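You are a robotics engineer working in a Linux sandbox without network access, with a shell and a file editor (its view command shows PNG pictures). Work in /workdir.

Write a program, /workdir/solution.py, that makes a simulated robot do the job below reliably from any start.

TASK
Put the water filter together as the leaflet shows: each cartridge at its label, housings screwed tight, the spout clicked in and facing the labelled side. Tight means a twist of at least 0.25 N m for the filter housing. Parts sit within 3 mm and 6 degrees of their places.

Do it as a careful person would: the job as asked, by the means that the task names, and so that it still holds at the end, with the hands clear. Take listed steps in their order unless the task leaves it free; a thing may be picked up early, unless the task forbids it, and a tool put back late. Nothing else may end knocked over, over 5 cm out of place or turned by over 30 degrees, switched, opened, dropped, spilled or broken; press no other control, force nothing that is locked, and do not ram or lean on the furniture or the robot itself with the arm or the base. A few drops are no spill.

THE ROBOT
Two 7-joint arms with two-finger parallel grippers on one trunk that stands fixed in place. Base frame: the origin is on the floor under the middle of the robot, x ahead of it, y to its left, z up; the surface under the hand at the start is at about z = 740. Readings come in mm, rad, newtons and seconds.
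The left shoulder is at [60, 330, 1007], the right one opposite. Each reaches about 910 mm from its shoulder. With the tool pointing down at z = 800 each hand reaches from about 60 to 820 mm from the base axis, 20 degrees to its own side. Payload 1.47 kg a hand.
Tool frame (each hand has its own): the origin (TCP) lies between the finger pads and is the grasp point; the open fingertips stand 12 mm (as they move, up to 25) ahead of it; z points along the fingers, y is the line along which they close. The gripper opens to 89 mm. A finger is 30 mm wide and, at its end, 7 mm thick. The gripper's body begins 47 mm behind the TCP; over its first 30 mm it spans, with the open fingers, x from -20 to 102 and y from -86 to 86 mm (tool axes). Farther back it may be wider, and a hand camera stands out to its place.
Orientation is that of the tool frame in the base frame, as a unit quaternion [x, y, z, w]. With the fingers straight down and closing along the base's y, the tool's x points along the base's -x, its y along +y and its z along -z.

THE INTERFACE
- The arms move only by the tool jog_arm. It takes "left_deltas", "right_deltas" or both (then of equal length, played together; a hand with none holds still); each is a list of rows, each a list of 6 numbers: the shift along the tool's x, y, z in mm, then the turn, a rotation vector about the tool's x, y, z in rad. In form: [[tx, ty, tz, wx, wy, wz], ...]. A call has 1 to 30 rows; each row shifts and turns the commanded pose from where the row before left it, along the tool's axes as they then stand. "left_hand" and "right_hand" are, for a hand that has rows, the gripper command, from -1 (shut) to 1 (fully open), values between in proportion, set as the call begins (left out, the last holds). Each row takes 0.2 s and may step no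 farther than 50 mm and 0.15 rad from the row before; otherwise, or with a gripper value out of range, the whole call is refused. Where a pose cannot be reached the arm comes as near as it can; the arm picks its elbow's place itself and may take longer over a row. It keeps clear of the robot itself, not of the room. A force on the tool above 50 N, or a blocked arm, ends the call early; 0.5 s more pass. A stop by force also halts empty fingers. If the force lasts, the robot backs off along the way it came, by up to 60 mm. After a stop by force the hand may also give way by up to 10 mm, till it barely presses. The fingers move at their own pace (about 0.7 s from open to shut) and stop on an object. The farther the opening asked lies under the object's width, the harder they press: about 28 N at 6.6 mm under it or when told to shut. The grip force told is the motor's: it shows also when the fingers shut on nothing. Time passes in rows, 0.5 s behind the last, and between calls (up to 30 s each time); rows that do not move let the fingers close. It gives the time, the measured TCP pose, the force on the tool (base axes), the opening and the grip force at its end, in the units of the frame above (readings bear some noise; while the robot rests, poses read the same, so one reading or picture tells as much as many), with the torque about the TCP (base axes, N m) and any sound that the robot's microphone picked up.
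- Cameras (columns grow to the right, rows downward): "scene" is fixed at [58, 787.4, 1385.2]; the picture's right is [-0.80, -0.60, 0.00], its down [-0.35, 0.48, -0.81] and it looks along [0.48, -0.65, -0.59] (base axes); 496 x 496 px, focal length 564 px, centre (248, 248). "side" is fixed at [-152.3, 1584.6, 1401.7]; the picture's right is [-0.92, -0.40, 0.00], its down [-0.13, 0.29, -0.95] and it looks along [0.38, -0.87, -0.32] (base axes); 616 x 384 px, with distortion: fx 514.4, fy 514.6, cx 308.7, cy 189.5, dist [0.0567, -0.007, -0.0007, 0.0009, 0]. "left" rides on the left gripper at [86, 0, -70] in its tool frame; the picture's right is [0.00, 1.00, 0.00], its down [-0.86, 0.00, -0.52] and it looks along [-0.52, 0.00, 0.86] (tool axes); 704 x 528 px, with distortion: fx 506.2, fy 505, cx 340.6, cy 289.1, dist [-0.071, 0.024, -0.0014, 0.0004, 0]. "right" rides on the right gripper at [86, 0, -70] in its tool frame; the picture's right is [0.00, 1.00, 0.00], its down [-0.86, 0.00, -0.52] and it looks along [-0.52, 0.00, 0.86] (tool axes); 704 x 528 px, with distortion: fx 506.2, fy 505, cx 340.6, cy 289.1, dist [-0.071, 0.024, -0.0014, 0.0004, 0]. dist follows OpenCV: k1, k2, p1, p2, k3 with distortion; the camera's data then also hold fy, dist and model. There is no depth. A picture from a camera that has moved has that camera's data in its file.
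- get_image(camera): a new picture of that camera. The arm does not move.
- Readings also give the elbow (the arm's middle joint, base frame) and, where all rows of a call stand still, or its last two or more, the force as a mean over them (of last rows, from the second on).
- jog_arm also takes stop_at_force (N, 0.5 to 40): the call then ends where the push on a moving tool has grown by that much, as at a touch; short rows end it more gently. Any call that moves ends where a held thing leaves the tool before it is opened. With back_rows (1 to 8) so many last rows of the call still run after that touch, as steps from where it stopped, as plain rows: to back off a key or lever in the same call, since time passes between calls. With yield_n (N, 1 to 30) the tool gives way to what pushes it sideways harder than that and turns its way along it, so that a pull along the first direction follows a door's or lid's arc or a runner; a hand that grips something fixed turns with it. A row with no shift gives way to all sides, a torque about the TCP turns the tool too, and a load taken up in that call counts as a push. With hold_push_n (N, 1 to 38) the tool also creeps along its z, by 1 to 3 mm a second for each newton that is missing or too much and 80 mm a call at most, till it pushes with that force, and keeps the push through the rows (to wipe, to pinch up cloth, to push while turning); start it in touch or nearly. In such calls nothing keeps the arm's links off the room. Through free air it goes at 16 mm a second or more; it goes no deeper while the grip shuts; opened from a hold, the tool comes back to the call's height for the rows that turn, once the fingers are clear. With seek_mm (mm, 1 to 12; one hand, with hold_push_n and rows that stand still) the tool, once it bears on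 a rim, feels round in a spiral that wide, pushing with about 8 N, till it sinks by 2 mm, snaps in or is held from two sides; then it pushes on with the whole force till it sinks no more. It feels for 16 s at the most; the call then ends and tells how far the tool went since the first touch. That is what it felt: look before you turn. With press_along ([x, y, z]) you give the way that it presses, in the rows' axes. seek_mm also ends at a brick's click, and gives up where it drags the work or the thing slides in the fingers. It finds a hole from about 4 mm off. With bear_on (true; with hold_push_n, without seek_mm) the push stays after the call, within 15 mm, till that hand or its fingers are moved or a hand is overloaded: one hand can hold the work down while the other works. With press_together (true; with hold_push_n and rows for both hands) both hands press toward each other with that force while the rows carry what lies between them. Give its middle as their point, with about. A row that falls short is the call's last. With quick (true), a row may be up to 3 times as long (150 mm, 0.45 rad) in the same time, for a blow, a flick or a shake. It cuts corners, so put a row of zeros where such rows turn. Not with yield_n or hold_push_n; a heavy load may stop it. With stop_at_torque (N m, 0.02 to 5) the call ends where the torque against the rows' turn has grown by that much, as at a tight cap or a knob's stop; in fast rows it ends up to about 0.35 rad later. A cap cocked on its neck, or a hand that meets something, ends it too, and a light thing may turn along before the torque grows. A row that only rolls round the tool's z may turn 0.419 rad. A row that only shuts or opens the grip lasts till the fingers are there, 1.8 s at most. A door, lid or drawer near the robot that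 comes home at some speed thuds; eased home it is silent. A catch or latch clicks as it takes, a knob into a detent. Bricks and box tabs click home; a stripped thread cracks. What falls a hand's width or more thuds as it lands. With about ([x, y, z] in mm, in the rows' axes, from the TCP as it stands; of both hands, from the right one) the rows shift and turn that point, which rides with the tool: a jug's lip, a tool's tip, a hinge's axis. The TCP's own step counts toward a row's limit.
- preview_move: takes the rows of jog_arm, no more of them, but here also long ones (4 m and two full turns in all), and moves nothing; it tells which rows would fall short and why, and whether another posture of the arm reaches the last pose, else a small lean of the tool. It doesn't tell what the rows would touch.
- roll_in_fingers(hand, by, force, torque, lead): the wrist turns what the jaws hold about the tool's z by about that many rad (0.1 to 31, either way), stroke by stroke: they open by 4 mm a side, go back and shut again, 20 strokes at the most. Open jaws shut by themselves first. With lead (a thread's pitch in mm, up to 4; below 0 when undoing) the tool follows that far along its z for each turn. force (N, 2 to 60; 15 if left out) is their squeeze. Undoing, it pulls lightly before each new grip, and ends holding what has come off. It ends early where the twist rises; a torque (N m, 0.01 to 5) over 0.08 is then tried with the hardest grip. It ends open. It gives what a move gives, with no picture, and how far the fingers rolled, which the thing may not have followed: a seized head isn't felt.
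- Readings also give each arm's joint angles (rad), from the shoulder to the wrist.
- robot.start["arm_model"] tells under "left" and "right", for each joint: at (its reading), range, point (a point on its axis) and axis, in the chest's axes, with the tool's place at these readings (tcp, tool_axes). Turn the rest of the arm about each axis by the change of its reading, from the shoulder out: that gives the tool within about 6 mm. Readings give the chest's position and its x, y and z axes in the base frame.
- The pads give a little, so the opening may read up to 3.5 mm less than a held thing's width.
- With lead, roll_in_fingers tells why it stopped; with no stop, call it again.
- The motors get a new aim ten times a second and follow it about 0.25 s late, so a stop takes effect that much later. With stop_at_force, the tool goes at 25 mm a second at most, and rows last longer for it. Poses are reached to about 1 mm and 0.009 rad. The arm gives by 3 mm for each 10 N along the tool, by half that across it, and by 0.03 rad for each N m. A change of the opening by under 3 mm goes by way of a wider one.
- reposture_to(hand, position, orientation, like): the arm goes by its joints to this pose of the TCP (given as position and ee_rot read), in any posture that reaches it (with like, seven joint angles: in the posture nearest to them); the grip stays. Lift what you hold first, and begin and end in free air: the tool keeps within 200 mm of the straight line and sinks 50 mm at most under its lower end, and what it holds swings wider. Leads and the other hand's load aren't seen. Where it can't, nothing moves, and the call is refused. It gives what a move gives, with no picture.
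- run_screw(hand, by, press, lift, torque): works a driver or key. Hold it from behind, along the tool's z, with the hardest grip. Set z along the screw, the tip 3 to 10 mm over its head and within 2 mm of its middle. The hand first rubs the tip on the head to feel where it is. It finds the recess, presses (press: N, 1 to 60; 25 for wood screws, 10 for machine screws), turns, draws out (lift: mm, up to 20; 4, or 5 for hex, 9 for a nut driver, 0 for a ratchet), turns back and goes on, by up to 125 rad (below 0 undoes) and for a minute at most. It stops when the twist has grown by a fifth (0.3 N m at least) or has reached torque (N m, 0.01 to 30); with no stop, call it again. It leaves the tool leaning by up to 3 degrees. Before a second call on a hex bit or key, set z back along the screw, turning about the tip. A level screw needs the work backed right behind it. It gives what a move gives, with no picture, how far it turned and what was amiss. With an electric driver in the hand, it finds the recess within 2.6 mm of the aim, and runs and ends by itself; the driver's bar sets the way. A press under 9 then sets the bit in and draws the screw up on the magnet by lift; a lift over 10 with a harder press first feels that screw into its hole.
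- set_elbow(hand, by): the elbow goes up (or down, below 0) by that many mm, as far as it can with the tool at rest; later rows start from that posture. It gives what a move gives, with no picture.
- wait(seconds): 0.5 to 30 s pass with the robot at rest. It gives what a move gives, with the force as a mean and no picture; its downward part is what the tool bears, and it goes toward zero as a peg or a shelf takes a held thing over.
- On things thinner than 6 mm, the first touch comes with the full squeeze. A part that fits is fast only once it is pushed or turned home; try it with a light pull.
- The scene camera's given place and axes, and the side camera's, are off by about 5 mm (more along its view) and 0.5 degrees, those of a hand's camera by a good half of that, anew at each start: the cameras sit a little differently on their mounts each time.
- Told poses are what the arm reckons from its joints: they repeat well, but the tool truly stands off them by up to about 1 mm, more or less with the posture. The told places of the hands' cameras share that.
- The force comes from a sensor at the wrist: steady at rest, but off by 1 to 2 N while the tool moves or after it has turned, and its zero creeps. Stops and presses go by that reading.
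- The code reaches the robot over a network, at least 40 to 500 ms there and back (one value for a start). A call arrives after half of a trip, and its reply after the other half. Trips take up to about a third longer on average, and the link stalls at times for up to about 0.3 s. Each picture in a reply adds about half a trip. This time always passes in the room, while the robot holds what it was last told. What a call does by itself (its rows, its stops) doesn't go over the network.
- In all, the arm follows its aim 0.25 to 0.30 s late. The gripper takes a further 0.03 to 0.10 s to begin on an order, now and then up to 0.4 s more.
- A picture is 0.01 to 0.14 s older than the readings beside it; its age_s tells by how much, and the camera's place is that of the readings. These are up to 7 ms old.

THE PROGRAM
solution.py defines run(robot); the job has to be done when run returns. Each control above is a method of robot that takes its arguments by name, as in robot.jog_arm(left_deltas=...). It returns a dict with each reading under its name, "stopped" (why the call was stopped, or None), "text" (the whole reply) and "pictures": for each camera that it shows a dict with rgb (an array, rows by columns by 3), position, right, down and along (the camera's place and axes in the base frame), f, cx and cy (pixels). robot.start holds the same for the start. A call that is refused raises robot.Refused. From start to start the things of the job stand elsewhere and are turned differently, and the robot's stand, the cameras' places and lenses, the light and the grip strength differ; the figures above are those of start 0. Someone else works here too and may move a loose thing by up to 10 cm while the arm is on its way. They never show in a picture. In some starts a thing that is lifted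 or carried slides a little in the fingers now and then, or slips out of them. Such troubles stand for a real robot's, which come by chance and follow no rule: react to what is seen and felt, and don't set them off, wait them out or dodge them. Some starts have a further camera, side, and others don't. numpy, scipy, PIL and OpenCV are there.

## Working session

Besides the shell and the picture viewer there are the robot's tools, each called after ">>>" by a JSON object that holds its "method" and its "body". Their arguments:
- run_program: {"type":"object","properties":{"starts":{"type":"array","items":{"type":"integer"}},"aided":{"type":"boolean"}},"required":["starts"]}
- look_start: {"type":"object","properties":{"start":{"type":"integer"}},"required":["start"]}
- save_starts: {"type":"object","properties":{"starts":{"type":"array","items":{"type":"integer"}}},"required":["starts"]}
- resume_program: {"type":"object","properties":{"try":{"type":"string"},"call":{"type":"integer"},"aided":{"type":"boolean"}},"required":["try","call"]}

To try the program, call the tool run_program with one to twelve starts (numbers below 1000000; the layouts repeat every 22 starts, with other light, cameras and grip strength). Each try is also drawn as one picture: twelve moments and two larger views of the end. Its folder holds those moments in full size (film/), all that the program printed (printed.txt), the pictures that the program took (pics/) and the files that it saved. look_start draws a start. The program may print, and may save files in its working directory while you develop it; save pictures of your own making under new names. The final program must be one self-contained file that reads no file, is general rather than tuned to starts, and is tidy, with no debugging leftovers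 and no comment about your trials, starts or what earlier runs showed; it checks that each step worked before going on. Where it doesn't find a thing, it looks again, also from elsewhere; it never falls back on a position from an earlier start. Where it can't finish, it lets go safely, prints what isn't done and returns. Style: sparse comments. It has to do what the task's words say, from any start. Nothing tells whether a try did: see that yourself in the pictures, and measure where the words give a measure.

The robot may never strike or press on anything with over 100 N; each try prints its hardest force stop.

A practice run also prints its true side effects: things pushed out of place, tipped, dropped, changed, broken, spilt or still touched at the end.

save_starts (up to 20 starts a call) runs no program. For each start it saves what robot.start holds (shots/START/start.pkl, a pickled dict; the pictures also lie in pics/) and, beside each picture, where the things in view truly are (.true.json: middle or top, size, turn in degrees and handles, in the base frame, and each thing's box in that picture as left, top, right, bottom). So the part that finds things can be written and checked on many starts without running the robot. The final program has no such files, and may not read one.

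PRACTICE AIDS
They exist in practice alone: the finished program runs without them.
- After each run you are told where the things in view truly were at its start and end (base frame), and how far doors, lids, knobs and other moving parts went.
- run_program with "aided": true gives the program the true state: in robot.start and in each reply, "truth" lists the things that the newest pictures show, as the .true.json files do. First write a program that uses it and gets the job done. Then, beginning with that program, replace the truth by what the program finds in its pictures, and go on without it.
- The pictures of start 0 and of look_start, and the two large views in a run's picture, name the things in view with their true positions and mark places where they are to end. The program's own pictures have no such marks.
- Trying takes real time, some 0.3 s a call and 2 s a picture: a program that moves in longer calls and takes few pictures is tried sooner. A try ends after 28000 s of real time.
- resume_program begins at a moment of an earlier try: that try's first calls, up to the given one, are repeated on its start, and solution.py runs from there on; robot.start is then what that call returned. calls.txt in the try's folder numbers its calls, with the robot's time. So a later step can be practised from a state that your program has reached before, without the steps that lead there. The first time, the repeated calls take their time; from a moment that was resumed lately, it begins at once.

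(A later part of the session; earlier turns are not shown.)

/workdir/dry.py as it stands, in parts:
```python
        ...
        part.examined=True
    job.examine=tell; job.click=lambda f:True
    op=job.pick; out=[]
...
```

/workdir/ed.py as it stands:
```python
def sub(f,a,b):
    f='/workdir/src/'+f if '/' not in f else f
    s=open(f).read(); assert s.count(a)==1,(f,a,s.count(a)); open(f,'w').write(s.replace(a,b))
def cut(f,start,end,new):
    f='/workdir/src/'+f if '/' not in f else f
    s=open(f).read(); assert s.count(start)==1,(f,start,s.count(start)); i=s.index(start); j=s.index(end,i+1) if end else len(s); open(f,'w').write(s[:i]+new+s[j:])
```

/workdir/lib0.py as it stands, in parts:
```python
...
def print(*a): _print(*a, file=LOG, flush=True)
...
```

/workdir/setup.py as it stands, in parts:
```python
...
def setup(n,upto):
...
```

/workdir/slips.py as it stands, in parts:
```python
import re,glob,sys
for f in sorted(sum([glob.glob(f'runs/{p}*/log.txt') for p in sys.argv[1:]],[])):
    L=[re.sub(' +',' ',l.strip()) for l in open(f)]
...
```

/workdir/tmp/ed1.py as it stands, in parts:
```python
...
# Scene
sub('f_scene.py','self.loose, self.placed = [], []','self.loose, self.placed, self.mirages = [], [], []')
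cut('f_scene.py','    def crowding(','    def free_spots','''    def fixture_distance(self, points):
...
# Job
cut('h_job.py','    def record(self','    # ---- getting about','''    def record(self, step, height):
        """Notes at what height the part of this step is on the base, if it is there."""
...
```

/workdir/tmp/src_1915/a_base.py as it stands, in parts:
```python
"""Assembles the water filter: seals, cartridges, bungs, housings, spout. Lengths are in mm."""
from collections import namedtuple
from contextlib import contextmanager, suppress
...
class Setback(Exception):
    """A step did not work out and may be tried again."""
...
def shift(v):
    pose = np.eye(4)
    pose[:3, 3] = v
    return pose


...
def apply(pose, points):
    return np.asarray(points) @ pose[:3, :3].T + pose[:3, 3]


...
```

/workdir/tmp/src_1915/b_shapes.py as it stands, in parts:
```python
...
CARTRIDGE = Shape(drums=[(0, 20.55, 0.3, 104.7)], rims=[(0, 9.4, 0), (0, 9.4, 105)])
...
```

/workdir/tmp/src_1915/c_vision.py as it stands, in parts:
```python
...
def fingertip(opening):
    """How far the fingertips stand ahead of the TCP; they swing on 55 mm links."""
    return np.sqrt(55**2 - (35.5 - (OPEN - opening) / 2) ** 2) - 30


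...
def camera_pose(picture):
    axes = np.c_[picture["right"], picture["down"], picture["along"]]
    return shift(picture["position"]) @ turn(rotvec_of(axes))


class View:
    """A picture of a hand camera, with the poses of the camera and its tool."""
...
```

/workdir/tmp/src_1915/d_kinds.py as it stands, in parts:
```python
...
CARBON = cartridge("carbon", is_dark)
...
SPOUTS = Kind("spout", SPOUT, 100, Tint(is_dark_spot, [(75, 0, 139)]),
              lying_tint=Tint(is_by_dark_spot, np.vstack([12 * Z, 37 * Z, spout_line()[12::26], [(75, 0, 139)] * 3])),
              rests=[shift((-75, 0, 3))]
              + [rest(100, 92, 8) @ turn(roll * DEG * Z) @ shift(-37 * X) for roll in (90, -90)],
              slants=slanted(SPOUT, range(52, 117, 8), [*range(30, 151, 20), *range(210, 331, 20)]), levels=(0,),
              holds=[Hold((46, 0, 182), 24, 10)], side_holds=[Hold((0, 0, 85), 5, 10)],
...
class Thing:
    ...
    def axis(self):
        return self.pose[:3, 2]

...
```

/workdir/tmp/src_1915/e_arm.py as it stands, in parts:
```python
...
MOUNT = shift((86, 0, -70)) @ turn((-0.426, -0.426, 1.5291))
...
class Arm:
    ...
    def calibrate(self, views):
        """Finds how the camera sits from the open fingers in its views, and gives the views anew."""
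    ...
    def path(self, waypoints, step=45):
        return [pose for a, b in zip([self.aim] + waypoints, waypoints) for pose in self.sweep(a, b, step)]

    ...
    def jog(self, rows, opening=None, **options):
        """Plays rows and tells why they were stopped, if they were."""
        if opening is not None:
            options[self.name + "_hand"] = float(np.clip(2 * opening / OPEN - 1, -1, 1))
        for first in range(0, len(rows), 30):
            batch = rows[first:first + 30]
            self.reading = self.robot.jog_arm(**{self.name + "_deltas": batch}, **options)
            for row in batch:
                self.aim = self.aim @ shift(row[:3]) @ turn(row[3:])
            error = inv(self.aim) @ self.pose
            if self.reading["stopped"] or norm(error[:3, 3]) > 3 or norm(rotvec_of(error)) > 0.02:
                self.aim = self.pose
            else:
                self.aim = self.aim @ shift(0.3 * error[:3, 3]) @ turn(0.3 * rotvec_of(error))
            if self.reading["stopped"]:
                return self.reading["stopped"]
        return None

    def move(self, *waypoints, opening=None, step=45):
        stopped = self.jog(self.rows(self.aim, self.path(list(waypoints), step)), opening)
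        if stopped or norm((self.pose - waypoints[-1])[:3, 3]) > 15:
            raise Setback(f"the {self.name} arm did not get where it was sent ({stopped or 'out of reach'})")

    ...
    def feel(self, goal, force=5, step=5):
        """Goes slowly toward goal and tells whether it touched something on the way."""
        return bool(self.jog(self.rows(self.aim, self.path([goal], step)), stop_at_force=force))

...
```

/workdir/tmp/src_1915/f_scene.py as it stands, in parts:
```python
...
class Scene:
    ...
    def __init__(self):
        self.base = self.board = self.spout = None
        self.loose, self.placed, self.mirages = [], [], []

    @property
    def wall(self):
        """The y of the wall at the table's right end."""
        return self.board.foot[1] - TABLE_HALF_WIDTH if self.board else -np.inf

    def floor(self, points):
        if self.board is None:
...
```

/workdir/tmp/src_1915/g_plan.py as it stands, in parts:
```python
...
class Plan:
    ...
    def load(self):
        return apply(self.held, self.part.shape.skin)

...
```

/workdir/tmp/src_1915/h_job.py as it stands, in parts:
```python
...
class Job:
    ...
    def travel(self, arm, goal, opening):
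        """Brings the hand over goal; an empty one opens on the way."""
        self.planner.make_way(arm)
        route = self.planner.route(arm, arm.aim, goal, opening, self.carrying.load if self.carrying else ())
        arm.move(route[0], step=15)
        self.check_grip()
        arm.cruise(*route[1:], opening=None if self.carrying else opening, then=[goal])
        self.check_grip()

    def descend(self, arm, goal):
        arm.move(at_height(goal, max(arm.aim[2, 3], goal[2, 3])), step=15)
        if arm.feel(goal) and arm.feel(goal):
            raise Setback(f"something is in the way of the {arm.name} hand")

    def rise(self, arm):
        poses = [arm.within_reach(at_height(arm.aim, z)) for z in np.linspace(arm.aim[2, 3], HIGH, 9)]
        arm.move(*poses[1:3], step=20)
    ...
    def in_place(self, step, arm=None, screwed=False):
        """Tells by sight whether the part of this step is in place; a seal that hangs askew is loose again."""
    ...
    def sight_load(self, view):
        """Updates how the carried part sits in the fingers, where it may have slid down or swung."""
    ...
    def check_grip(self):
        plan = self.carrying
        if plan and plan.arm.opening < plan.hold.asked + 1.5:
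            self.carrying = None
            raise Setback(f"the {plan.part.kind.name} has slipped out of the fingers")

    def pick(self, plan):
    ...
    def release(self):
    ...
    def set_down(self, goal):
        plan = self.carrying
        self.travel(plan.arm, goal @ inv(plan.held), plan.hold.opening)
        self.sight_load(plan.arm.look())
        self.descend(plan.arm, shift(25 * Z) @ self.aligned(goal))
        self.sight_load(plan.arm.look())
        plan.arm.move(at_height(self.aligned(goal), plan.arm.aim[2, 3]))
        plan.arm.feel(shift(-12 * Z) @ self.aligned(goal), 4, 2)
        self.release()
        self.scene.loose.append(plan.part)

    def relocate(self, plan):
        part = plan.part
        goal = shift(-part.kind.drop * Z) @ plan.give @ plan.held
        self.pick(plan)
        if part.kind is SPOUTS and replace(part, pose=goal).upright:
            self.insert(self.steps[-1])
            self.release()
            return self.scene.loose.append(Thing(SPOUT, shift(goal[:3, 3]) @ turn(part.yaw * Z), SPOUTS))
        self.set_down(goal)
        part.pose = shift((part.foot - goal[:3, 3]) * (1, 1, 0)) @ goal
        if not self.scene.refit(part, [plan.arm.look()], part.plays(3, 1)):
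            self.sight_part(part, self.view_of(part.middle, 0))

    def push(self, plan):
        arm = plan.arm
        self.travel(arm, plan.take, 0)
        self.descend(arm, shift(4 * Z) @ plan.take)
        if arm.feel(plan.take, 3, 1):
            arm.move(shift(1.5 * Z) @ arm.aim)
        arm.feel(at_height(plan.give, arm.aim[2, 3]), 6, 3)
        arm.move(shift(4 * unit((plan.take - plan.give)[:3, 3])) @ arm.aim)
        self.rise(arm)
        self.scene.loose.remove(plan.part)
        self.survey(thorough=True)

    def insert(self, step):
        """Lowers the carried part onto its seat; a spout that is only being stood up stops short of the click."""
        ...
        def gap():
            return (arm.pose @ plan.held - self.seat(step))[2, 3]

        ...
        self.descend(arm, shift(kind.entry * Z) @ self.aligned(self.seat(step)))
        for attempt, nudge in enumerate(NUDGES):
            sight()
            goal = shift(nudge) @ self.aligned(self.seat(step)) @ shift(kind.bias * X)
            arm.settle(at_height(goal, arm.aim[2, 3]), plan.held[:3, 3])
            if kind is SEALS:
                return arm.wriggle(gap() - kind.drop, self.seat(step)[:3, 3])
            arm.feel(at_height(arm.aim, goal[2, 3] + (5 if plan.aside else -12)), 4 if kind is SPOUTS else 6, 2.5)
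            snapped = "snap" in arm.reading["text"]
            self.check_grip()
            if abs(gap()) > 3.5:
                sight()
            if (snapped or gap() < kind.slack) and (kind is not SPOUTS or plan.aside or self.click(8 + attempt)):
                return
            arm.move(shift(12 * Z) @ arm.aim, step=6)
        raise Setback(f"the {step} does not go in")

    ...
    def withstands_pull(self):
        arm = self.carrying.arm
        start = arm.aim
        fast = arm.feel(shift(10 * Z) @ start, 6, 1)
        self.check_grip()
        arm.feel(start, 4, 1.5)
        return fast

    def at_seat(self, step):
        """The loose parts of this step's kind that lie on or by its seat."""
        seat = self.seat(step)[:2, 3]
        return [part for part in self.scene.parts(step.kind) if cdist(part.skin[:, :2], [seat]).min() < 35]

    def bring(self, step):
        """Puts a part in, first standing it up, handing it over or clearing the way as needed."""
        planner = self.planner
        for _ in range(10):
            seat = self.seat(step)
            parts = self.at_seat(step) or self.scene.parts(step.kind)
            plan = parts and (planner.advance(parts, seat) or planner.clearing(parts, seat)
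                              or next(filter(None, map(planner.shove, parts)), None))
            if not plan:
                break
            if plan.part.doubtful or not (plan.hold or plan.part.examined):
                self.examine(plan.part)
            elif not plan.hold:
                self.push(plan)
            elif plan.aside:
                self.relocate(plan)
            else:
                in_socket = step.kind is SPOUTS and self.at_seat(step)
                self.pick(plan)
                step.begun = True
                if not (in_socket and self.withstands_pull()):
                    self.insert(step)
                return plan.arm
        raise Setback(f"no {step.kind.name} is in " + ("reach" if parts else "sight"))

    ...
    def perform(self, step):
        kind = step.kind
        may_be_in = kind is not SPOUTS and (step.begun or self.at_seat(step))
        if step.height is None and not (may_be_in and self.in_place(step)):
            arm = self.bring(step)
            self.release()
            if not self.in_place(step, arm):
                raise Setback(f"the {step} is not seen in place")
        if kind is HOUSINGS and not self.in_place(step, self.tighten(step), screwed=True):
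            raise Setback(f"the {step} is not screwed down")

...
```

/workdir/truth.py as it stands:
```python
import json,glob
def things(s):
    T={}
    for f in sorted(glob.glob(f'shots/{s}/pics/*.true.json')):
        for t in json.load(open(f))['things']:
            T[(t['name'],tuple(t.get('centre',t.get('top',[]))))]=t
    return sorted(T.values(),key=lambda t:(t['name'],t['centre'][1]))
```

```bash
cd /workdir; for f in runs/0{19,20,22,23,29,31,32}_*/log.txt; do grep -B1 -A3 "heard: snap" $f | grep "jog_arm" | sed 's/.*\] op/op/; s/stopped in row/row/; s/(right hand): the force on the tool changed\?//' | cut -c1-90 | tr '\n' '|'; echo; done | grep . | sed 's/op [0-9.]* //g; s/M \[[^]]*\] //g' | cut -c1-200 | head -45
```

```text
F [-3.8, -1.2, -0.9] row 17  heard: snap  |F [-4.2, -1.4, 0.6] row 6   |F [-4.2, -1.2, -2.6] row 8   |
F [-3.2, 2.9, -1.7] row 16  heard: snap  |F [-0.8, -0.3, 0.1] row 6   |F [-0.7, -0.2, -1.2] row 5   |
F [-3.4, -0.6, -0.4] row 16  heard: snap  |F [-4.1, -0.8, 0.9] row 6   |F [-4.4, -0.7, -1.0] row 6   |
F [-3.6, -1.0, -0.5] row 5  heard: snap  |F [-3.5, 1.2, -2.2] row 6   |F [-0.1, 0.1, 0.1]   |
F [-3.3, -1.6, -0.4] row 17  heard: snap  |F [-4.3, -2.1, 1.3] row 6   |F [-2.7, -0.8, -2.1] row 6   |
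F [-3.3, -2.0, -0.1] row 16  heard: snap  |F [-2.8, -2.1, 1.3] row 7   |F [-3.4, -1.6, -2.0] row 7   |
F [-3.9, -2.1, -0.2] row 17  heard: snap  |F [-4.1, -2.1, 1.1] row 6   |F [-4.5, -2.7, -2.3] row 7   |
F [-3.4, 0.3, -0.8] row 15  heard: snap  |F [-4.5, -0.3, 0.3] row 6   |F [-3.8, 1.0, -1.7] row 7   |
F [-3.7, -0.3, -0.2] row 17  heard: snap  |F [-5.5, -0.5, 1.5] row 6   |F [-4.0, -0.7, -2.6] row 8   |
F [-3.6, -1.9, -0.9] row 16  heard: snap  |F [-3.3, -2.0, 1.7] row 6   |F [-4.6, -2.2, -1.4] row 7   |
F [-3.1, 1.0, -1.6] row 17  heard: snap  |F [-2.1, 1.3, 0.3] row 5   |F [-2.2, 1.8, -0.2] row 7   |
F [-3.7, -1.0, -0.3] row 18  heard: snap  |F [-4.2, -1.2, 1.0] row 5   |
F [-3.1, -0.8, -0.8] row 16  heard: snap  |F [-4.3, -1.8, 0.8] row 6   |F [-4.9, -1.2, -0.6] row 7   |
F [-3.7, -1.0, -0.5] row 15  heard: snap  |F [-4.6, -1.0, 1.0] row 6   |F [-4.2, -1.0, -2.1] row 8   |
F [-2.0, -2.2, -0.4] row 15  heard: snap  |F [-0.6, -0.5, 0.2] row 7   |F [-1.8, -0.6, -2.2] row 7   |
F [-3.9, 1.3, -1.7] row 16  heard: snap  |F [-2.1, -0.8, 0.4] row 6   |F [-3.3, -0.6, -3.0] row 6   |
F [-3.0, 0.2, -1.3] row 16  heard: snap  |F [-0.8, -0.2, 0.1] row 6   |F [-2.7, 0.2, -2.3] row 6   |
F [-3.3, -0.3, -1.1] row 16  heard: snap  |F [-3.8, 0.1, 1.3] row 6   |F [-2.5, 0.5, -1.3] row 6   |
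F [-3.3, -0.7, -1.2] row 16  heard: snap  |F [-4.2, -1.3, 1.4] row 6   |F [-3.1, -0.4, -2.2] row 6   |
F [-4.3, -2.0, 0.1] row 18  heard: snap  |F [-4.1, -2.2, 1.2] row 6   |
F [-3.9, -1.6, 0.0] row 16  heard: snap  |F [-3.1, -1.3, 1.0] row 6   |F [-4.9, -1.6, -1.1] row 7   |
F [-3.6, 0.7, -1.1] row 18  heard: snap  |F [-4.2, -0.9, 0.4] row 6   |
F [-3.4, -2.2, -0.5] row 18  heard: snap  |F [-2.9, -2.1, 1.7] row 7   |F [-4.3, -2.6, -2.5] row 7   |
F [-3.5, -1.1, -0.6] row 16  heard: snap  |F [-4.8, -0.7, 1.1] row 6   |F [-4.2, -1.0, -2.8] row 7   |
F [-3.1, -1.1, -0.4] row 16  heard: snap  |F [-4.5, -2.1, 1.1] row 6   |F [-4.0, -1.2, -2.9] row 7   |
F [-3.0, 1.2, -1.3] row 16  heard: snap  |F [-1.5, 1.6, 0.3] row 7   |F [-1.5, 2.2, 0.0] row 6   |
F [-3.8, -1.2, -0.7] row 18  heard: snap  |F [-5.4, -1.5, 1.1] row 6   |
F [-4.2, -0.9, -1.0] row 17  heard: snap  |F [-4.9, -1.5, 0.8] row 6   |F [-5.4, -0.9, 0.6] row 8   |
F [0.0, 0.0, 0.4] row 16   |F [-2.3, -2.1, -0.6] row 5  heard: snap  |F [-2.6, -0.7, -1.2] row 5   |F [-0.2, 0.3, 0.2]   |
F [-0.4, 0.1, 0.3] row 15   |F [-3.1, -2.1, -0.7] row 5  heard: snap  |F [-3.4, -1.5, -3.3] row 6   |F [0.0, 0.0, -0.1]   |
F [-3.6, 0.6, -1.7] row 17  heard: snap  |F [-4.0, 0.0, 0.0] row 5   |F [-4.8, 0.7, -1.5] row 7   |
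F [-3.4, -1.3, -0.9] row 16  heard: snap  |F [-3.9, -2.2, 0.8] row 5   |F [-3.4, -0.4, -1.6] row 6   |
F [-0.2, -0.1, 0.8] row 16   |F [-3.0, -0.1, -0.9] row 5  heard: snap  |F [-3.0, 0.7, 0.2] row 6   |F [0.1, -0.1, -0.1]   |
F [-3.2, -0.5, -1.5] row 16  heard: snap  |F [-3.4, -0.3, 1.4] row 6   |F [-2.7, 0.0, -1.0] row 7   |
F [-3.5, -0.3, -0.5] row 16  heard: snap  |F [-4.9, -1.1, 0.1] row 6   |F [-5.0, -0.8, 1.2] row 8   |
F [-3.8, -2.4, -0.1] row 15  heard: snap  |F [-4.4, -2.7, 0.5] row 6   |F [-4.1, -1.4, -2.3] row 8   |
F [-3.4, -0.4, -0.8] row 15  heard: snap  |F [-3.0, -1.3, 1.0] row 6   |F [-3.9, -1.0, 0.1] row 8   |
F [-3.0, -1.5, -0.1] row 17  heard: snap  |F [-4.3, -3.2, 1.2] row 7   |F [-4.7, -3.2, -0.7] row 8   |
```

```bash
cd /workdir; cat > tmp/a.py <<'E'
from ed import *
sub('f_scene.py','''        self.loose, self.placed, self.mirages = [], [], []
''','''        self.loose, self.placed, self.mirages = [], [], []
        self.latched = False

    def hear(self, reply):
        """Follows the spout's latch, which snaps as it takes and pops as it lets go."""
        for sound in re.findall(r"\\b(?:snap|pop)\\b", reply["text"].partition("heard:")[2]):
            self.latched = sound == "snap"
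''')
sub('a_base.py','from collections import namedtuple','import re\nfrom collections import namedtuple')
sub('e_arm.py','''batch}, **options)
''','''batch}, **options)
            self.scene.hear(self.reading)
''')
cut('h_job.py','''            snapped = "snap" in arm.reading["text"]''','    def at_seat(','''            self.check_grip()
            if abs(gap()) > 3.5:
                sight()
            if to_click and gap() < kind.slack:
                arm.feel(shift(-15 * Z) @ arm.aim, 8 + attempt, 1.5)
            if self.scene.latched if to_click else gap() < kind.slack:
                return
            arm.move(shift(12 * Z) @ arm.aim, step=6)
        raise Setback(f"the {step} does not go in")

''')
sub('h_job.py','''        arm = plan.arm

        def sight():''','''        arm, to_click = plan.arm, kind is SPOUTS and not plan.aside

        def sight():''')
sub('h_job.py','''                in_socket = step.kind is SPOUTS and self.at_seat(step)
                self.pick(plan)
                step.begun = True
                if not (in_socket and self.withstands_pull()):
                    self.insert(step)
''','''                self.pick(plan)
                step.begun = True
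                self.insert(step)
''')
sub('h_job.py','''        may_be_in = kind is not SPOUTS and (step.begun or self.at_seat(step))
''','''        may_be_in = self.scene.latched if kind is SPOUTS else step.begun or self.at_seat(step)
''')
sub('h_job.py','''            self.release()
            if not self.in_place(step, arm):
''','''            self.release()
            if kind is SPOUTS and not self.scene.latched:
                raise Setback("the spout has come loose again")
            if not self.in_place(step, arm):
''')
sub('/workdir/dry.py',"job.click=lambda f:True","sc.hear=lambda r:setattr(sc,'latched',sc.latched or bool(job.carrying and job.carrying.part.kind is SPOUTS and not job.carrying.aside))")
sub('/workdir/setup.py',"job.click=lambda f:True","sc.hear=lambda r:setattr(sc,'latched',sc.latched or bool(job.carrying and job.carrying.part.kind is SPOUTS and not job.carrying.aside))")
E
./py tmp/a.py; ./mk; sed -n 30,330p src/f_scene.py
```

```text
    def backdrop(self, points):
        """The height of the leaflet, which leans back behind the board, or else of the floor."""
        if self.board is None:
            return self.floor(points)
        along, behind, _ = apply(inv(self.board.pose), points).T
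        return self.floor(points) + (abs(along) < 225) * (1.4 * (behind - 158)).clip(0, 280)

    def on_table(self, thing):
        skin = thing.skin
        return ((skin[:, 2] - self.backdrop(skin)).min() > -12 and skin[:, 1].min() > self.wall - 10
                and thing.middle[0] > TABLE_FRONT)

    def ceiling(self, points, margin, part=None):
        """The height of what stands under each point, save part; loose things are taken as wider by margin."""
        height, low, high = self.backdrop(points), points.min(0), points.max(0)
        for thing in self.others(part):
            skin, reach = thing.skin, 30 if thing is self.base else margin
            skin = skin[((skin > low - reach) & (skin < high + reach))[:, :2].all(1)]
            if len(skin):
                height = np.maximum(height, ((cdist(points[:, :2], skin[:, :2]) < reach) * skin[:, 2]).max(1))
        return height

    def fixture_distance(self, points):
        local = apply(inv(self.board.pose), points)[:, None] - FIXTURES[:, :3]
        local[..., :2] = abs(local[..., :2]) - FIXTURES[:, 3:]
        return length(local.clip(0)).min(1)

    def crowding(self, arm, pose, opening, part=None):
        """0 for a hand in free air, more the closer it comes to things, and infinite if it might touch them."""
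        wrist, elbow = arm.posture(pose)[:2]
        joints = np.linspace(wrist, elbow, 5)[:3, None] + 60 * np.vstack([ring(8), -Z])
        body = np.vstack([apply(pose, body_points(opening)), *joints])
        jaws = apply(pose, jaw_points(opening))
        hand = np.vstack([body, jaws])
        if part:
            jaws = np.vstack([jaws, apply(pose, jaw_points(opening - LEEWAY))])
        gaps = [10 * (hand[:, 2] - self.backdrop(hand)).min(), hand[:, 1].min() - self.wall - 15,
                self.base.distance(body).min() - 4, 3 * self.base.distance(jaws).min() - 4,
                4 * self.fixture_distance(np.vstack([body, jaws])).min() - 4]
        gaps += [4 * thing.distance(body).min() if thing is part else thing.distance(hand).min() - 5
                 for thing in self.loose if cdist(hand, [thing.middle]).min() < thing.kind.middle + 100]
        return np.exp(np.divide(gaps, -10)).sum() * 3 if min(gaps) > 0 else np.inf

    def room(self, points, part):
        return np.min([thing.distance(points) for thing in self.others(part)] + [self.fixture_distance(points)], 0)

    def level(self, points, radius):
        return np.all([self.floor(points + radius * way) == self.floor(points) for way in ring(8)], 0)

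    def brink(self, points):
        """1 at the table's open edges, and less away from them."""
        return np.exp(np.maximum(TABLE_FRONT - points[:, 0], points[:, 1] - self.wall - 2 * TABLE_HALF_WIDTH) / 120)

    def lane(self, ends, radius, part, toll):
        """A line between two points along which a load would do the least harm if it fell."""
        grid = apply(self.board.pose, lattice(np.arange(-550, 551, 25), np.arange(-370, 131, 25), [0]))
        nodes = np.vstack([ends, grid]) * (1, 1, 0) + (TABLE + 23) * Z
        risk = (1 + 10 * np.exp((radius - self.room(nodes, part)).clip(max=0) / 15)
                + 2 * ~self.level(nodes, radius) + 4 * self.brink(nodes) + toll(nodes))
        spans = cdist(nodes, nodes) + 1
        costs = spans * np.where(spans < 60, risk + risk[:, None], 200)
        onward = dijkstra(costs, indices=1, return_predecessors=True)[1]
        line = [0]
        while line[-1] != 1:
            line.append(onward[line[-1]])
        return nodes[line]

    def free_spots(self, part):
        """Level places with room around them, the best for this part first."""
        spots = apply(self.board.pose, lattice(np.arange(-400, 401, 40), np.arange(-310, 30, 40), [0]))
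        spots[:, 2] = self.floor(spots)
        level, room = self.level(spots, 42), self.room(spots + 15 * Z, part)
        merit = room.clip(0, 120) - 0.15 * norm(spots - part.middle, axis=1) - 60 * self.brink(spots)
        return [spots[i] for i in np.argsort(-merit) if level[i] and room[i] > 55]

    def has_room(self, part, pose):
        """Whether the part would rest level and clear of all else at that pose."""
        moved = replace(part, pose=pose)
        return (self.on_table(moved) and np.ptp(self.floor(moved.skin)) == 0
                and all(other.distance(moved.skin).min() > 20 for other in self.others(part)))

    def parts(self, kind):
        return [thing for thing in self.loose if thing.kind is kind]

    def others(self, thing=None):
        return [other for other in self.loose + [self.base, self.spout] if other and other is not thing]

    def lose(self, things):
        self.loose = [thing for thing in self.loose if thing not in things]
        self.mirages += things
        if things:
            raise Setback(f"a {things[-1].kind.name} is no longer where it was seen")

    def searches(self, kind, thorough):
        """Ways of resting, each with where to look for it and the things that leave no room for it."""
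        if kind is BASES:
            yield kind.rests, (380, -350), (760, 450), self.loose
            return
        table = (TABLE_FRONT - 10, self.wall + 15), self.board.foot + (155, TABLE_HALF_WIDTH - 10, 0)
        cup, socket = apply(self.board.pose, FIXTURES[0, :3]), apply(self.base.pose, SOCKET * X)
        for stand, level in ((cup, 0), (socket, 31)) if kind is SPOUTS else ():
            yield [shift(level * Z) @ kind.rests[0]], stand - 110, stand + 110, self.loose + self.placed
        for way in kind.rests[kind is SPOUTS:]:
            yield [way], *table, self.others()
        for level in kind.levels if thorough else ():
            margin, skin = 10 if level else 60 + kind.middle, self.base.skin
            yield shift(level * Z) @ kind.slants, skin.min(0) - margin, skin.max(0) + margin, self.loose + self.placed

    def find(self, kind, views, count, thorough=False):
        """Up to count things of this kind that are not known yet."""
        known = self.others(self.base if kind is BASES else None)
        rated, found, sure = [], [], []
        for ways, low, high, taken in self.searches(kind, thorough):
            if len(sure) >= count:
                break
            tried = []
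            rests = [turn(yaw * DEG * Z) @ way for way in ways
                     for yaw in ([0] if Thing(kind.shape, way, kind).spins else kind.yaws)]
            for score, pose in scan(kind, rests, views, low, high, self.floor, taken + sure):
                part = Thing(kind.shape, pose, kind)
                if len(tried) > count + 5 or score < 0.12:
                    break
                if all(norm(part.middle - middle) > 22 for middle in tried):
                    tried.append(part.middle)
                    part.pose, share = fit(kind.shape, pose, views, part.play(5, min(len(ways), 3)), part.middle, known)
                    if share > kind.proof and self.on_table(part) and part.tinted(views, known):
                        trust = 0.6 ** sum(norm(part.middle - mirage.middle) < 15 for mirage in self.mirages)
                        rated.append((trust * score * share, trust * share, part))
            found, sure = [], []
            for _, share, part in sorted(rated, key=lambda entry: -entry[0]):
                if len(found) < count and not any(map(part.overlaps, known + found)):
                    found.append(part)
                    sure += [part] * bool(share > kind.sure)
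        return found

    def find_base(self, views):
        for base in self.find(BASES, views, 1):
            self.base = self.base or base
            self.base.pose = base.pose
            if self.board is None:
                guess = at_height(base.pose @ shift(20 * Y), TABLE)
                self.board = Thing(BOARD, fit(BOARD, guess, views, freedom((10, 10, 0), (0, 0, 1)), base.foot)[0])
            return True
        return False

    def read_labels(self, views):
        """The cartridge that belongs on each boss: its label has its colour."""
        colours = []
        for x in BOSSES:
            label = apply(self.base.pose, lattice(np.arange(x - 28, x + 29, 4), [-48], np.arange(8, 25, 2)))
            facing = [view for view in views if apply(inv(self.base.pose), view.eye)[1] < -150]
            spots = [view.index(view.project(label)) for view in facing]
            seen = [view.colour[at][(view.open > view.cover(self.loose))[at]] for view, at in zip(facing, spots)]
            if sum(map(len, seen)) < 40:
                return None
            colours.append(np.median(np.vstack(seen), 0))
        red, blue, light = np.transpose(colours)
        orange = np.argmax(red - blue)
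        black = min((i for i in range(3) if i != orange), key=lambda i: light[i])
        return [MINERAL if i == orange else CARBON if i == black else SEDIMENT for i in range(3)]

    def refit(self, thing, views, plays, focus=None, also=(), proof=None):
        """Updates where a thing is, within the narrowest play that fits about as well as any.

        Tells whether it was seen, or gives None if it is out of sight.
        """
        others = self.others(thing) + list(also)
        if max(view.exposure(thing, others) for view in views) < (0.2 if focus is None else 0.1):
            return None
        fits = [fit(thing.shape, thing.pose, views, play, thing.middle if focus is None else focus, others, focus)
                for play in plays]
        pose, share = fits[np.argmax([share - 0.06 * i for i, (_, share) in enumerate(fits)])]
        seen = bool(share > (proof or thing.kind.proof) and replace(thing, pose=pose).tinted(views, others))
        if seen:
            thing.pose = pose
        return seen
```

```bash
cd /workdir; python3 - <<'E'
import json,glob,os
L=[l.split() for l in open('runs/038_start123/calls.txt')]
pics=sorted(glob.glob('runs/038_start123/pics/*.json'))
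print(len(pics))
for p in pics[:95]:
    j=json.load(open(p)); print(os.path.basename(p)[:-5], [round(x) for x in j['position']], end='; ')
E
```

```text
135
000_left [289, 114, 1193]; 000_right [306, -244, 1188]; 000_scene [255, 845, 1402]; 000_side [-465, 1359, 1420]; 001_left [289, 114, 1193]; 002_right [306, -244, 1188]; 010_left [332, 70, 1174]; 012_left [513, 36, 1176]; 014_left [620, 212, 1176]; 017_left [515, 358, 1176]; 019_left [401, 190, 1175]; 024_right [331, -47, 1177]; 027_right [498, -22, 1177]; 030_right [620, -190, 1177]; 034_right [515, -311, 1177]; 037_right [401, -169, 1177]; 044_left [797, 114, 890]; 047_left [801, 115, 868]; 054_left [673, 103, 940]; 058_left [675, 108, 892]; 064_left [677, 137, 910]; 075_right [798, -85, 889]; 078_right [799, -85, 868]; 087_right [664, 81, 941]; 090_right [660, 84, 894]; 096_right [674, 51, 913]; 107_left [782, 13, 903]; 110_left [785, 14, 881]; 119_left [660, -43, 953]; 122_left [660, -46, 904]; 128_left [660, -28, 923]; 131_left [602, 357, 977]; 135_left [601, 357, 957]; 142_left [677, 102, 996]; 145_left [678, 104, 975]; 151_left [677, 104, 1018]; 154_left [557, 562, 969]; 157_left [558, 564, 949]; 166_left [616, -42, 997]; 174_left [559, 563, 953]; 191_left [332, 69, 1178]; 193_left [512, 37, 1176]; 195_left [620, 213, 1177]; 197_left [514, 358, 1175]; 199_left [399, 191, 1177]; 205_right [331, -45, 1176]; 207_right [498, -22, 1176]; 210_right [620, -189, 1177]; 213_right [515, -310, 1176]; 216_right [400, -169, 1176]; 222_left [442, 41, 1023]; 225_left [714, 40, 1047]; 229_left [560, 564, 970]; 232_left [560, 564, 949]; 241_left [616, -42, 999]; 244_left [616, -42, 976]; 249_left [615, -42, 1017]; 252_left [564, 231, 978]; 256_left [564, 232, 957]; 263_left [615, -127, 996]; 266_left [616, -127, 975]; 272_left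 [615, -128, 1018]; 275_left [738, 356, 907]; 278_left [738, 356, 886]; 285_left [677, 104, 1051]; 288_left [677, 104, 1028]; 293_left [677, 103, 1039]; 296_left [794, 243, 906]; 299_left [794, 243, 883]; 306_left [667, -1, 1051]; 309_left [668, -1, 1028]; 316_left [668, -3, 1039]; 321_left [441, 176, 928]; 324_left [593, 327, 927]; 327_left [441, 478, 927]; 331_left [549, 327, 874]; 334_left [549, 326, 853]; 341_left [507, 481, 857]; 344_left [507, 480, 848]; 349_left [507, 481, 868]; 354_left [506, 414, 940]; 358_left [506, 414, 919]; 364_left [664, 372, 838]; 367_left [664, 371, 828]; 372_left [665, 372, 852]; 375_left [508, 303, 913]; 379_left [508, 302, 892]; 385_left [662, -84, 1058]; 388_left [662, -84, 1034]; 393_left [661, -84, 1046]; 399_right [588, -308, 1035]; 402_right [588, -309, 1015]; 421_left [331, 70, 1177]; 423_left [512, 36, 1176]; 425_left [619, 211, 1176]; 
```

```bash
cd /workdir; python3 - <<'E'
from PIL import Image
ims=[Image.open(f'runs/038_start123/pics/{n}_left.png').resize((528,396)) for n in ('157','166','174','241')]
o=Image.new('RGB',(1056,792))
for i,m in enumerate(ims): o.paste(m,(528*(i%2),396*(i//2)))
o.save('tmp/m.png')
E
sed -n 155,180p runs/038_start123/calls.txt | tr '\n' ';'; sed -n '/^class Kind/,/^SPOUTS/p' src/d_kinds.py
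```

```text
155 284.1 s jog_arm;156 285.1 s jog_arm;157 286.1 s jog_arm;158 287.8 s jog_arm;159 288.8 s jog_arm;160 289.8 s jog_arm;161 291.6 s jog_arm;162 292.4 s jog_arm;163 298.5 s jog_arm;164 298.5 s get_image;165 300.5 s jog_arm;166 300.5 s get_image;167 303.2 s jog_arm;168 303.3 s get_image;169 305.3 s jog_arm;170 305.4 s get_image;171 307.4 s jog_arm;172 307.4 s get_image;173 310.8 s reposture_to;174 312.6 s jog_arm;175 314.4 s jog_arm;176 315.6 s jog_arm;177 315.6 s get_image;178 317.4 s jog_arm;179 317.5 s get_image;180 319.3 s jog_arm;class Kind:
    name: str
    shape: Shape
    middle: float
    tint: Tint
    rests: list  # ways to rest on the floor, upright first
    slants: list = ()  # ways to rest against something
    levels: tuple = (0, 32)  # heights over the floor at which it may do so
    lying_tint: Tint = None
    holds: list = ()
    side_holds: list = ()
    seat: float = 0  # height of its foot over the base's foot when it is put in
    entry: float = 0  # height over the seat at which it is still free
    slack: float = 0  # height over the seat under which it cannot miss any more
    drop: float = 0  # height over the seat at which it is let go
    bias: float = 0  # how far it seems shifted toward the camera when it hangs right over its seat
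    sway: tuple = (0.5, 1, 0)  # degrees by which it may turn in the fingers
    yaws: range = range(0, 360, 5)
    proof: float = 0.42  # share of its outline that must be seen
    sure: float = 0.6  # share that ends the search for it


def rest(middle, tilt, height):
    return shift(height * Z) @ turn(tilt * DEG * Y) @ shift(-middle * Z)


def slanted(shape, tilts, rolls=(0,)):
    ways = [turn(tilt * DEG * Y) @ turn(roll * DEG * Z) @ shift(-shape.skin.mean(0))
            for tilt, roll in product(tilts, rolls)]
    return [shift(-apply(way, shape.skin)[:, 2].min() * Z) @ way for way in ways]


def is_dark(red, blue, light):
    return (light < -0.75) & (red > -0.11) & (red < 0.3)


def is_pale(red, blue, light):
    return (red > -0.08) & (red < 0.25) & (red - blue > -0.04) & (light > -1)


def is_orange(red, blue, light):
    return (red > 0.22) & (red - blue > 0.45)


def is_blue(red, blue, light):
    return blue - red > 0.35


def is_glassy(red, blue, light):
    return (blue - red > 0) | (red < -0.08)


def is_bluish_patch(red, blue, light):
    hue = np.uint8((200 * cv2.blur(blue - red, (9, 9)) + 128).clip(0, 240))
    return hue > cv2.medianBlur(hue, 201) + 12


def is_dark_spot(red, blue, light, size=51):
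    return (light < -0.85) & (light < cv2.morphologyEx(light, cv2.MORPH_CLOSE, np.ones((size, size))) - 0.45)


def is_by_dark_spot(red, blue, light):
    return cv2.dilate(np.uint8(is_dark_spot(red, blue, light)), np.ones((9, 9)))


def is_by_dark_line(red, blue, light):
    return cv2.dilate(np.uint8(is_dark_spot(red, blue, light, 25)), np.ones((5, 5)))


def cartridge(name, colour):
    return Kind(name + " cartridge", CARTRIDGE, 52.5, Tint(colour, lattice((-9, 9), (-9, 9), (15, 50, 85))),
                rests=[UPRIGHT, rest(52.5, 90, 20.7)], slants=slanted(CARTRIDGE, range(18, 91, 8)),
                holds=[Hold((0, 0, 79), 24, 41.5), Hold((0, 0, 92), 15, 41.5)], side_holds=[Hold((0, 0, 76), 10, 41.5)],
                seat=50, entry=30, slack=10, yaws=range(0, 360, 6))


UPRIGHT = np.eye(4)
SEALS = Kind("seal", SEAL, 2, Tint(is_by_dark_line, 27 * ring(12) + 2 * Z),
             rests=[shift(8 * Z), UPRIGHT], slants=slanted(SEAL, range(0, 73, 9)), levels=(0, 32, 39, 50),
             holds=[Hold((0, 0, 2), 4.5, 58, 54)],
             seat=32, entry=22, drop=9, bias=0.9, sway=(2, 3, 0), proof=0.55, yaws=range(0, 360, 10))
SEDIMENT = cartridge("sediment", is_pale)
CARBON = cartridge("carbon", is_dark)
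MINERAL = cartridge("mineral", is_orange)
BUNGS = Kind("bung", BUNG, 14, Tint(is_blue, np.vstack([10 * ring(4) + 14 * Z, 22 * Z])),
             rests=[UPRIGHT, rest(14, 56, 15.3), rest(14, 127, 15), rest(14, 180, 16)],
             slants=slanted(BUNG, (0, 25, 52, 90, 128, 155)),
             holds=[Hold((0, 0, 23), 4.5, 13.9)], side_holds=[Hold((0, 0, 14), 4.5, 33.5)],
             seat=143, entry=24, slack=6, yaws=range(0, 360, 20))
HOUSINGS = Kind("housing", HOUSING, 70, Tint(is_glassy, np.outer((35, 55, 75, 95), Z)),
                lying_tint=Tint(is_bluish_patch, np.outer((30, 55, 85, 110), Z)),
                rests=[UPRIGHT, rest(70, 90, 29.3)], slants=slanted(HOUSING, range(18, 91, 6)),
                holds=[Hold((0, 0, 122), 22, 58), Hold((0, 0, 132), 12, 58)], side_holds=[Hold((0, 0, 100), 17, 57)],
                seat=45.5, entry=138, slack=60)
SPOUTS = Kind("spout", SPOUT, 100, Tint(is_dark_spot, [(75, 0, 139)]),
```

View /workdir/tmp/m.png

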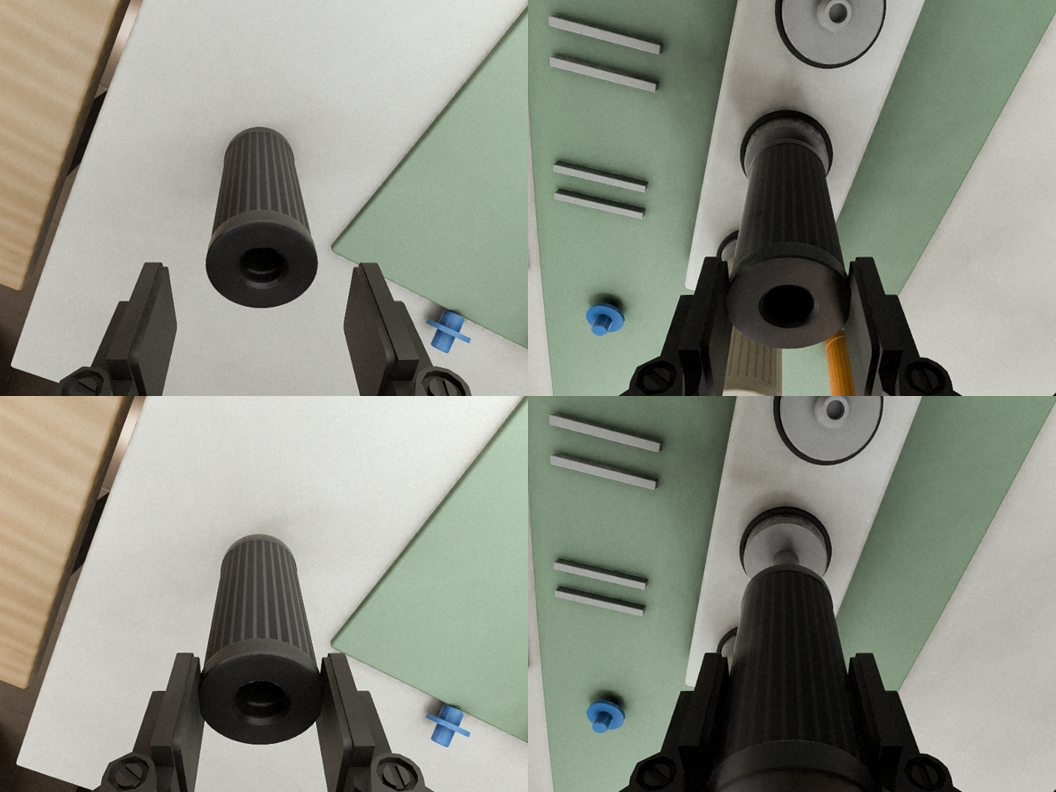

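```bash
cd /workdir; cat dev.py | head -30; cat > tmp/a.py <<'E'
import dev
from dev import *
import json
from PIL import Image
def pic(n):
    p=json.load(open(f'runs/038_start123/pics/{n}_left.json')); p['rgb']=np.array(Image.open(f'runs/038_start123/pics/{n}_left.png').convert('RGB')); return p
class A: pass
arm=Arm.__new__(Arm); arm.mount=MOUNT; arm.white=None; arm.name='left'; arm.reading={'left_opening':88.8}
def view(n,op):
    p=pic(n); tool=camera_pose(p)@inv(MOUNT); return View(p,tool@arm.mount,tool,op,arm.white)
arm.calibrate([view(n,88.8) for n in ('010','012','014','017','019')])
v=view('241',41.5)
part=Thing(CARTRIDGE,np.eye(4),CARBON); hold=CARBON.holds[0]
take=v.tool; foot=apply(take,(fingertip(41.5)-24)*Z)-79*Z; part.pose=shift(foot)
of=dev.fit
for n in '241','166','174':
    v=view(n,41.5); job=A(); job.carrying=Plan(0,arm,part,hold,inv(take)@part.pose,take); F=[]
    def f(*a,**k): F.append(of(*a,**k)); return F[-1]
    dev.fit=f; was=v.tool@job.carrying.held
    p=Job.sight_load(job,v); print(n,(p.foot-was[:3,3]).round(1),p.axis.round(2))
    print([(round((P-was)[2,3]),round(np.degrees(np.arccos(P[2,2]))),round(s,2)) for P,s in F[:1]+sorted(F,key=lambda e:-e[1])[:6]])
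E
./py tmp/a.py
```

```text
import glob as _g
for _f in sorted(_g.glob('/workdir/src/[a-y]_*.py')): exec(compile(open(_f).read(),_f,'exec'))
import pickle, time
np.set_printoptions(precision=1, suppress=True, linewidth=200)
def draw(view, items, img=None):
    I = view.rgb[..., ::-1].astype(np.uint8).copy() if img is None else img
    for shape, pose, *c in items:
        for p in view.trace(shape, pose, 3)[1]:
            cv2.circle(I, (int(p[0] * 16), int(p[1] * 16)), 12, c[0] if c else (0, 0, 255), -1, cv2.LINE_AA, 4)
    return I
241 [ 0.3 -1.1 -0.7] [-0.  0.  1.]
[(-1, 1, np.float64(0.94)), (-1, 1, np.float64(0.94)), (-1, 1, np.float64(0.94)), (1, 3, np.float64(0.86)), (-7, 1, np.float64(0.81)), (-1, 3, np.float64(0.71)), (-9, 3, np.float64(0.62))]
166 [-0.7  0.7  0.5] [ 0. -0.  1.]
[(0, 0, np.float64(0.54)), (-7, 0, np.float64(0.64)), (1, 1, np.float64(0.64)), (-17, 0, np.float64(0.62)), (-2, 4, np.float64(0.6)), (-17, 2, np.float64(0.59)), (-9, 3, np.float64(0.58))]
174 [-0.  -0.2 -0.1] [-0. -0.  1.]
[(0, 0, np.float64(0.62)), (-32, 2, np.float64(0.74)), (-33, 2, np.float64(0.7)), (0, 2, np.float64(0.65)), (-9, 2, np.float64(0.64)), (0, 1, np.float64(0.64)), (-15, 2, np.float64(0.63))]
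```

```bash
cd /workdir; timeout 300 ./py dry.py 11; ./mk final && cp solution.py tmp/solution_2030.py && rm -rf tmp/src_2030 && cp -r src tmp/src_2030; awk 'length>120' solution.py | wc -l; grep -n "withstands\|\.click\|snapped" solution.py; sed -n '/def insert/,/def at_seat/p' solution.py
```

```text
11 -35.0 13 sea:r2 sea:l3 sea:r2 sed:l0 car:l0 min:r1 bun:l1 bun:l1 bun:l2 hou:r2 hou:r1 hou:r1 spo:r0 | wall 119 rep 6 cpu 52
0
    def insert(self, step):
        """Lowers the carried part onto its seat; a spout that is only being stood up stops short of the click."""
        plan, kind = self.carrying, step.kind
        arm, to_click = plan.arm, kind is SPOUTS and not plan.aside

        def sight():
            view = arm.look()
            part = self.sight_load(view)
            if part.axis[2] < 0.95 and kind is not SEALS:
                raise Setback(f"the {kind.name} has swung in the fingers")
            self.sight_base(step, view, part)

        def gap():
            return (arm.pose @ plan.held - self.seat(step))[2, 3]

        self.travel(arm, plan.give, plan.hold.opening)
        sight()
        self.descend(arm, shift(kind.entry * Z) @ self.aligned(self.seat(step)))
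        for attempt, nudge in enumerate(NUDGES):
            sight()
            goal = shift(nudge) @ self.aligned(self.seat(step)) @ shift(kind.bias * X)
            arm.settle(at_height(goal, arm.aim[2, 3]), plan.held[:3, 3])
            if kind is SEALS:
                return arm.wriggle(gap() - kind.drop, self.seat(step)[:3, 3])
            arm.feel(at_height(arm.aim, goal[2, 3] + (5 if plan.aside else -12)), 4 if kind is SPOUTS else 6, 2.5)
            self.check_grip()
            if abs(gap()) > 3.5:
                sight()
            if to_click and gap() < kind.slack:
                arm.feel(shift(-15 * Z) @ arm.aim, 8 + attempt, 1.5)
            if self.scene.latched if to_click else gap() < kind.slack:
                return
            arm.move(shift(12 * Z) @ arm.aim, step=6)
        raise Setback(f"the {step} does not go in")

    def at_seat(self, step):
```

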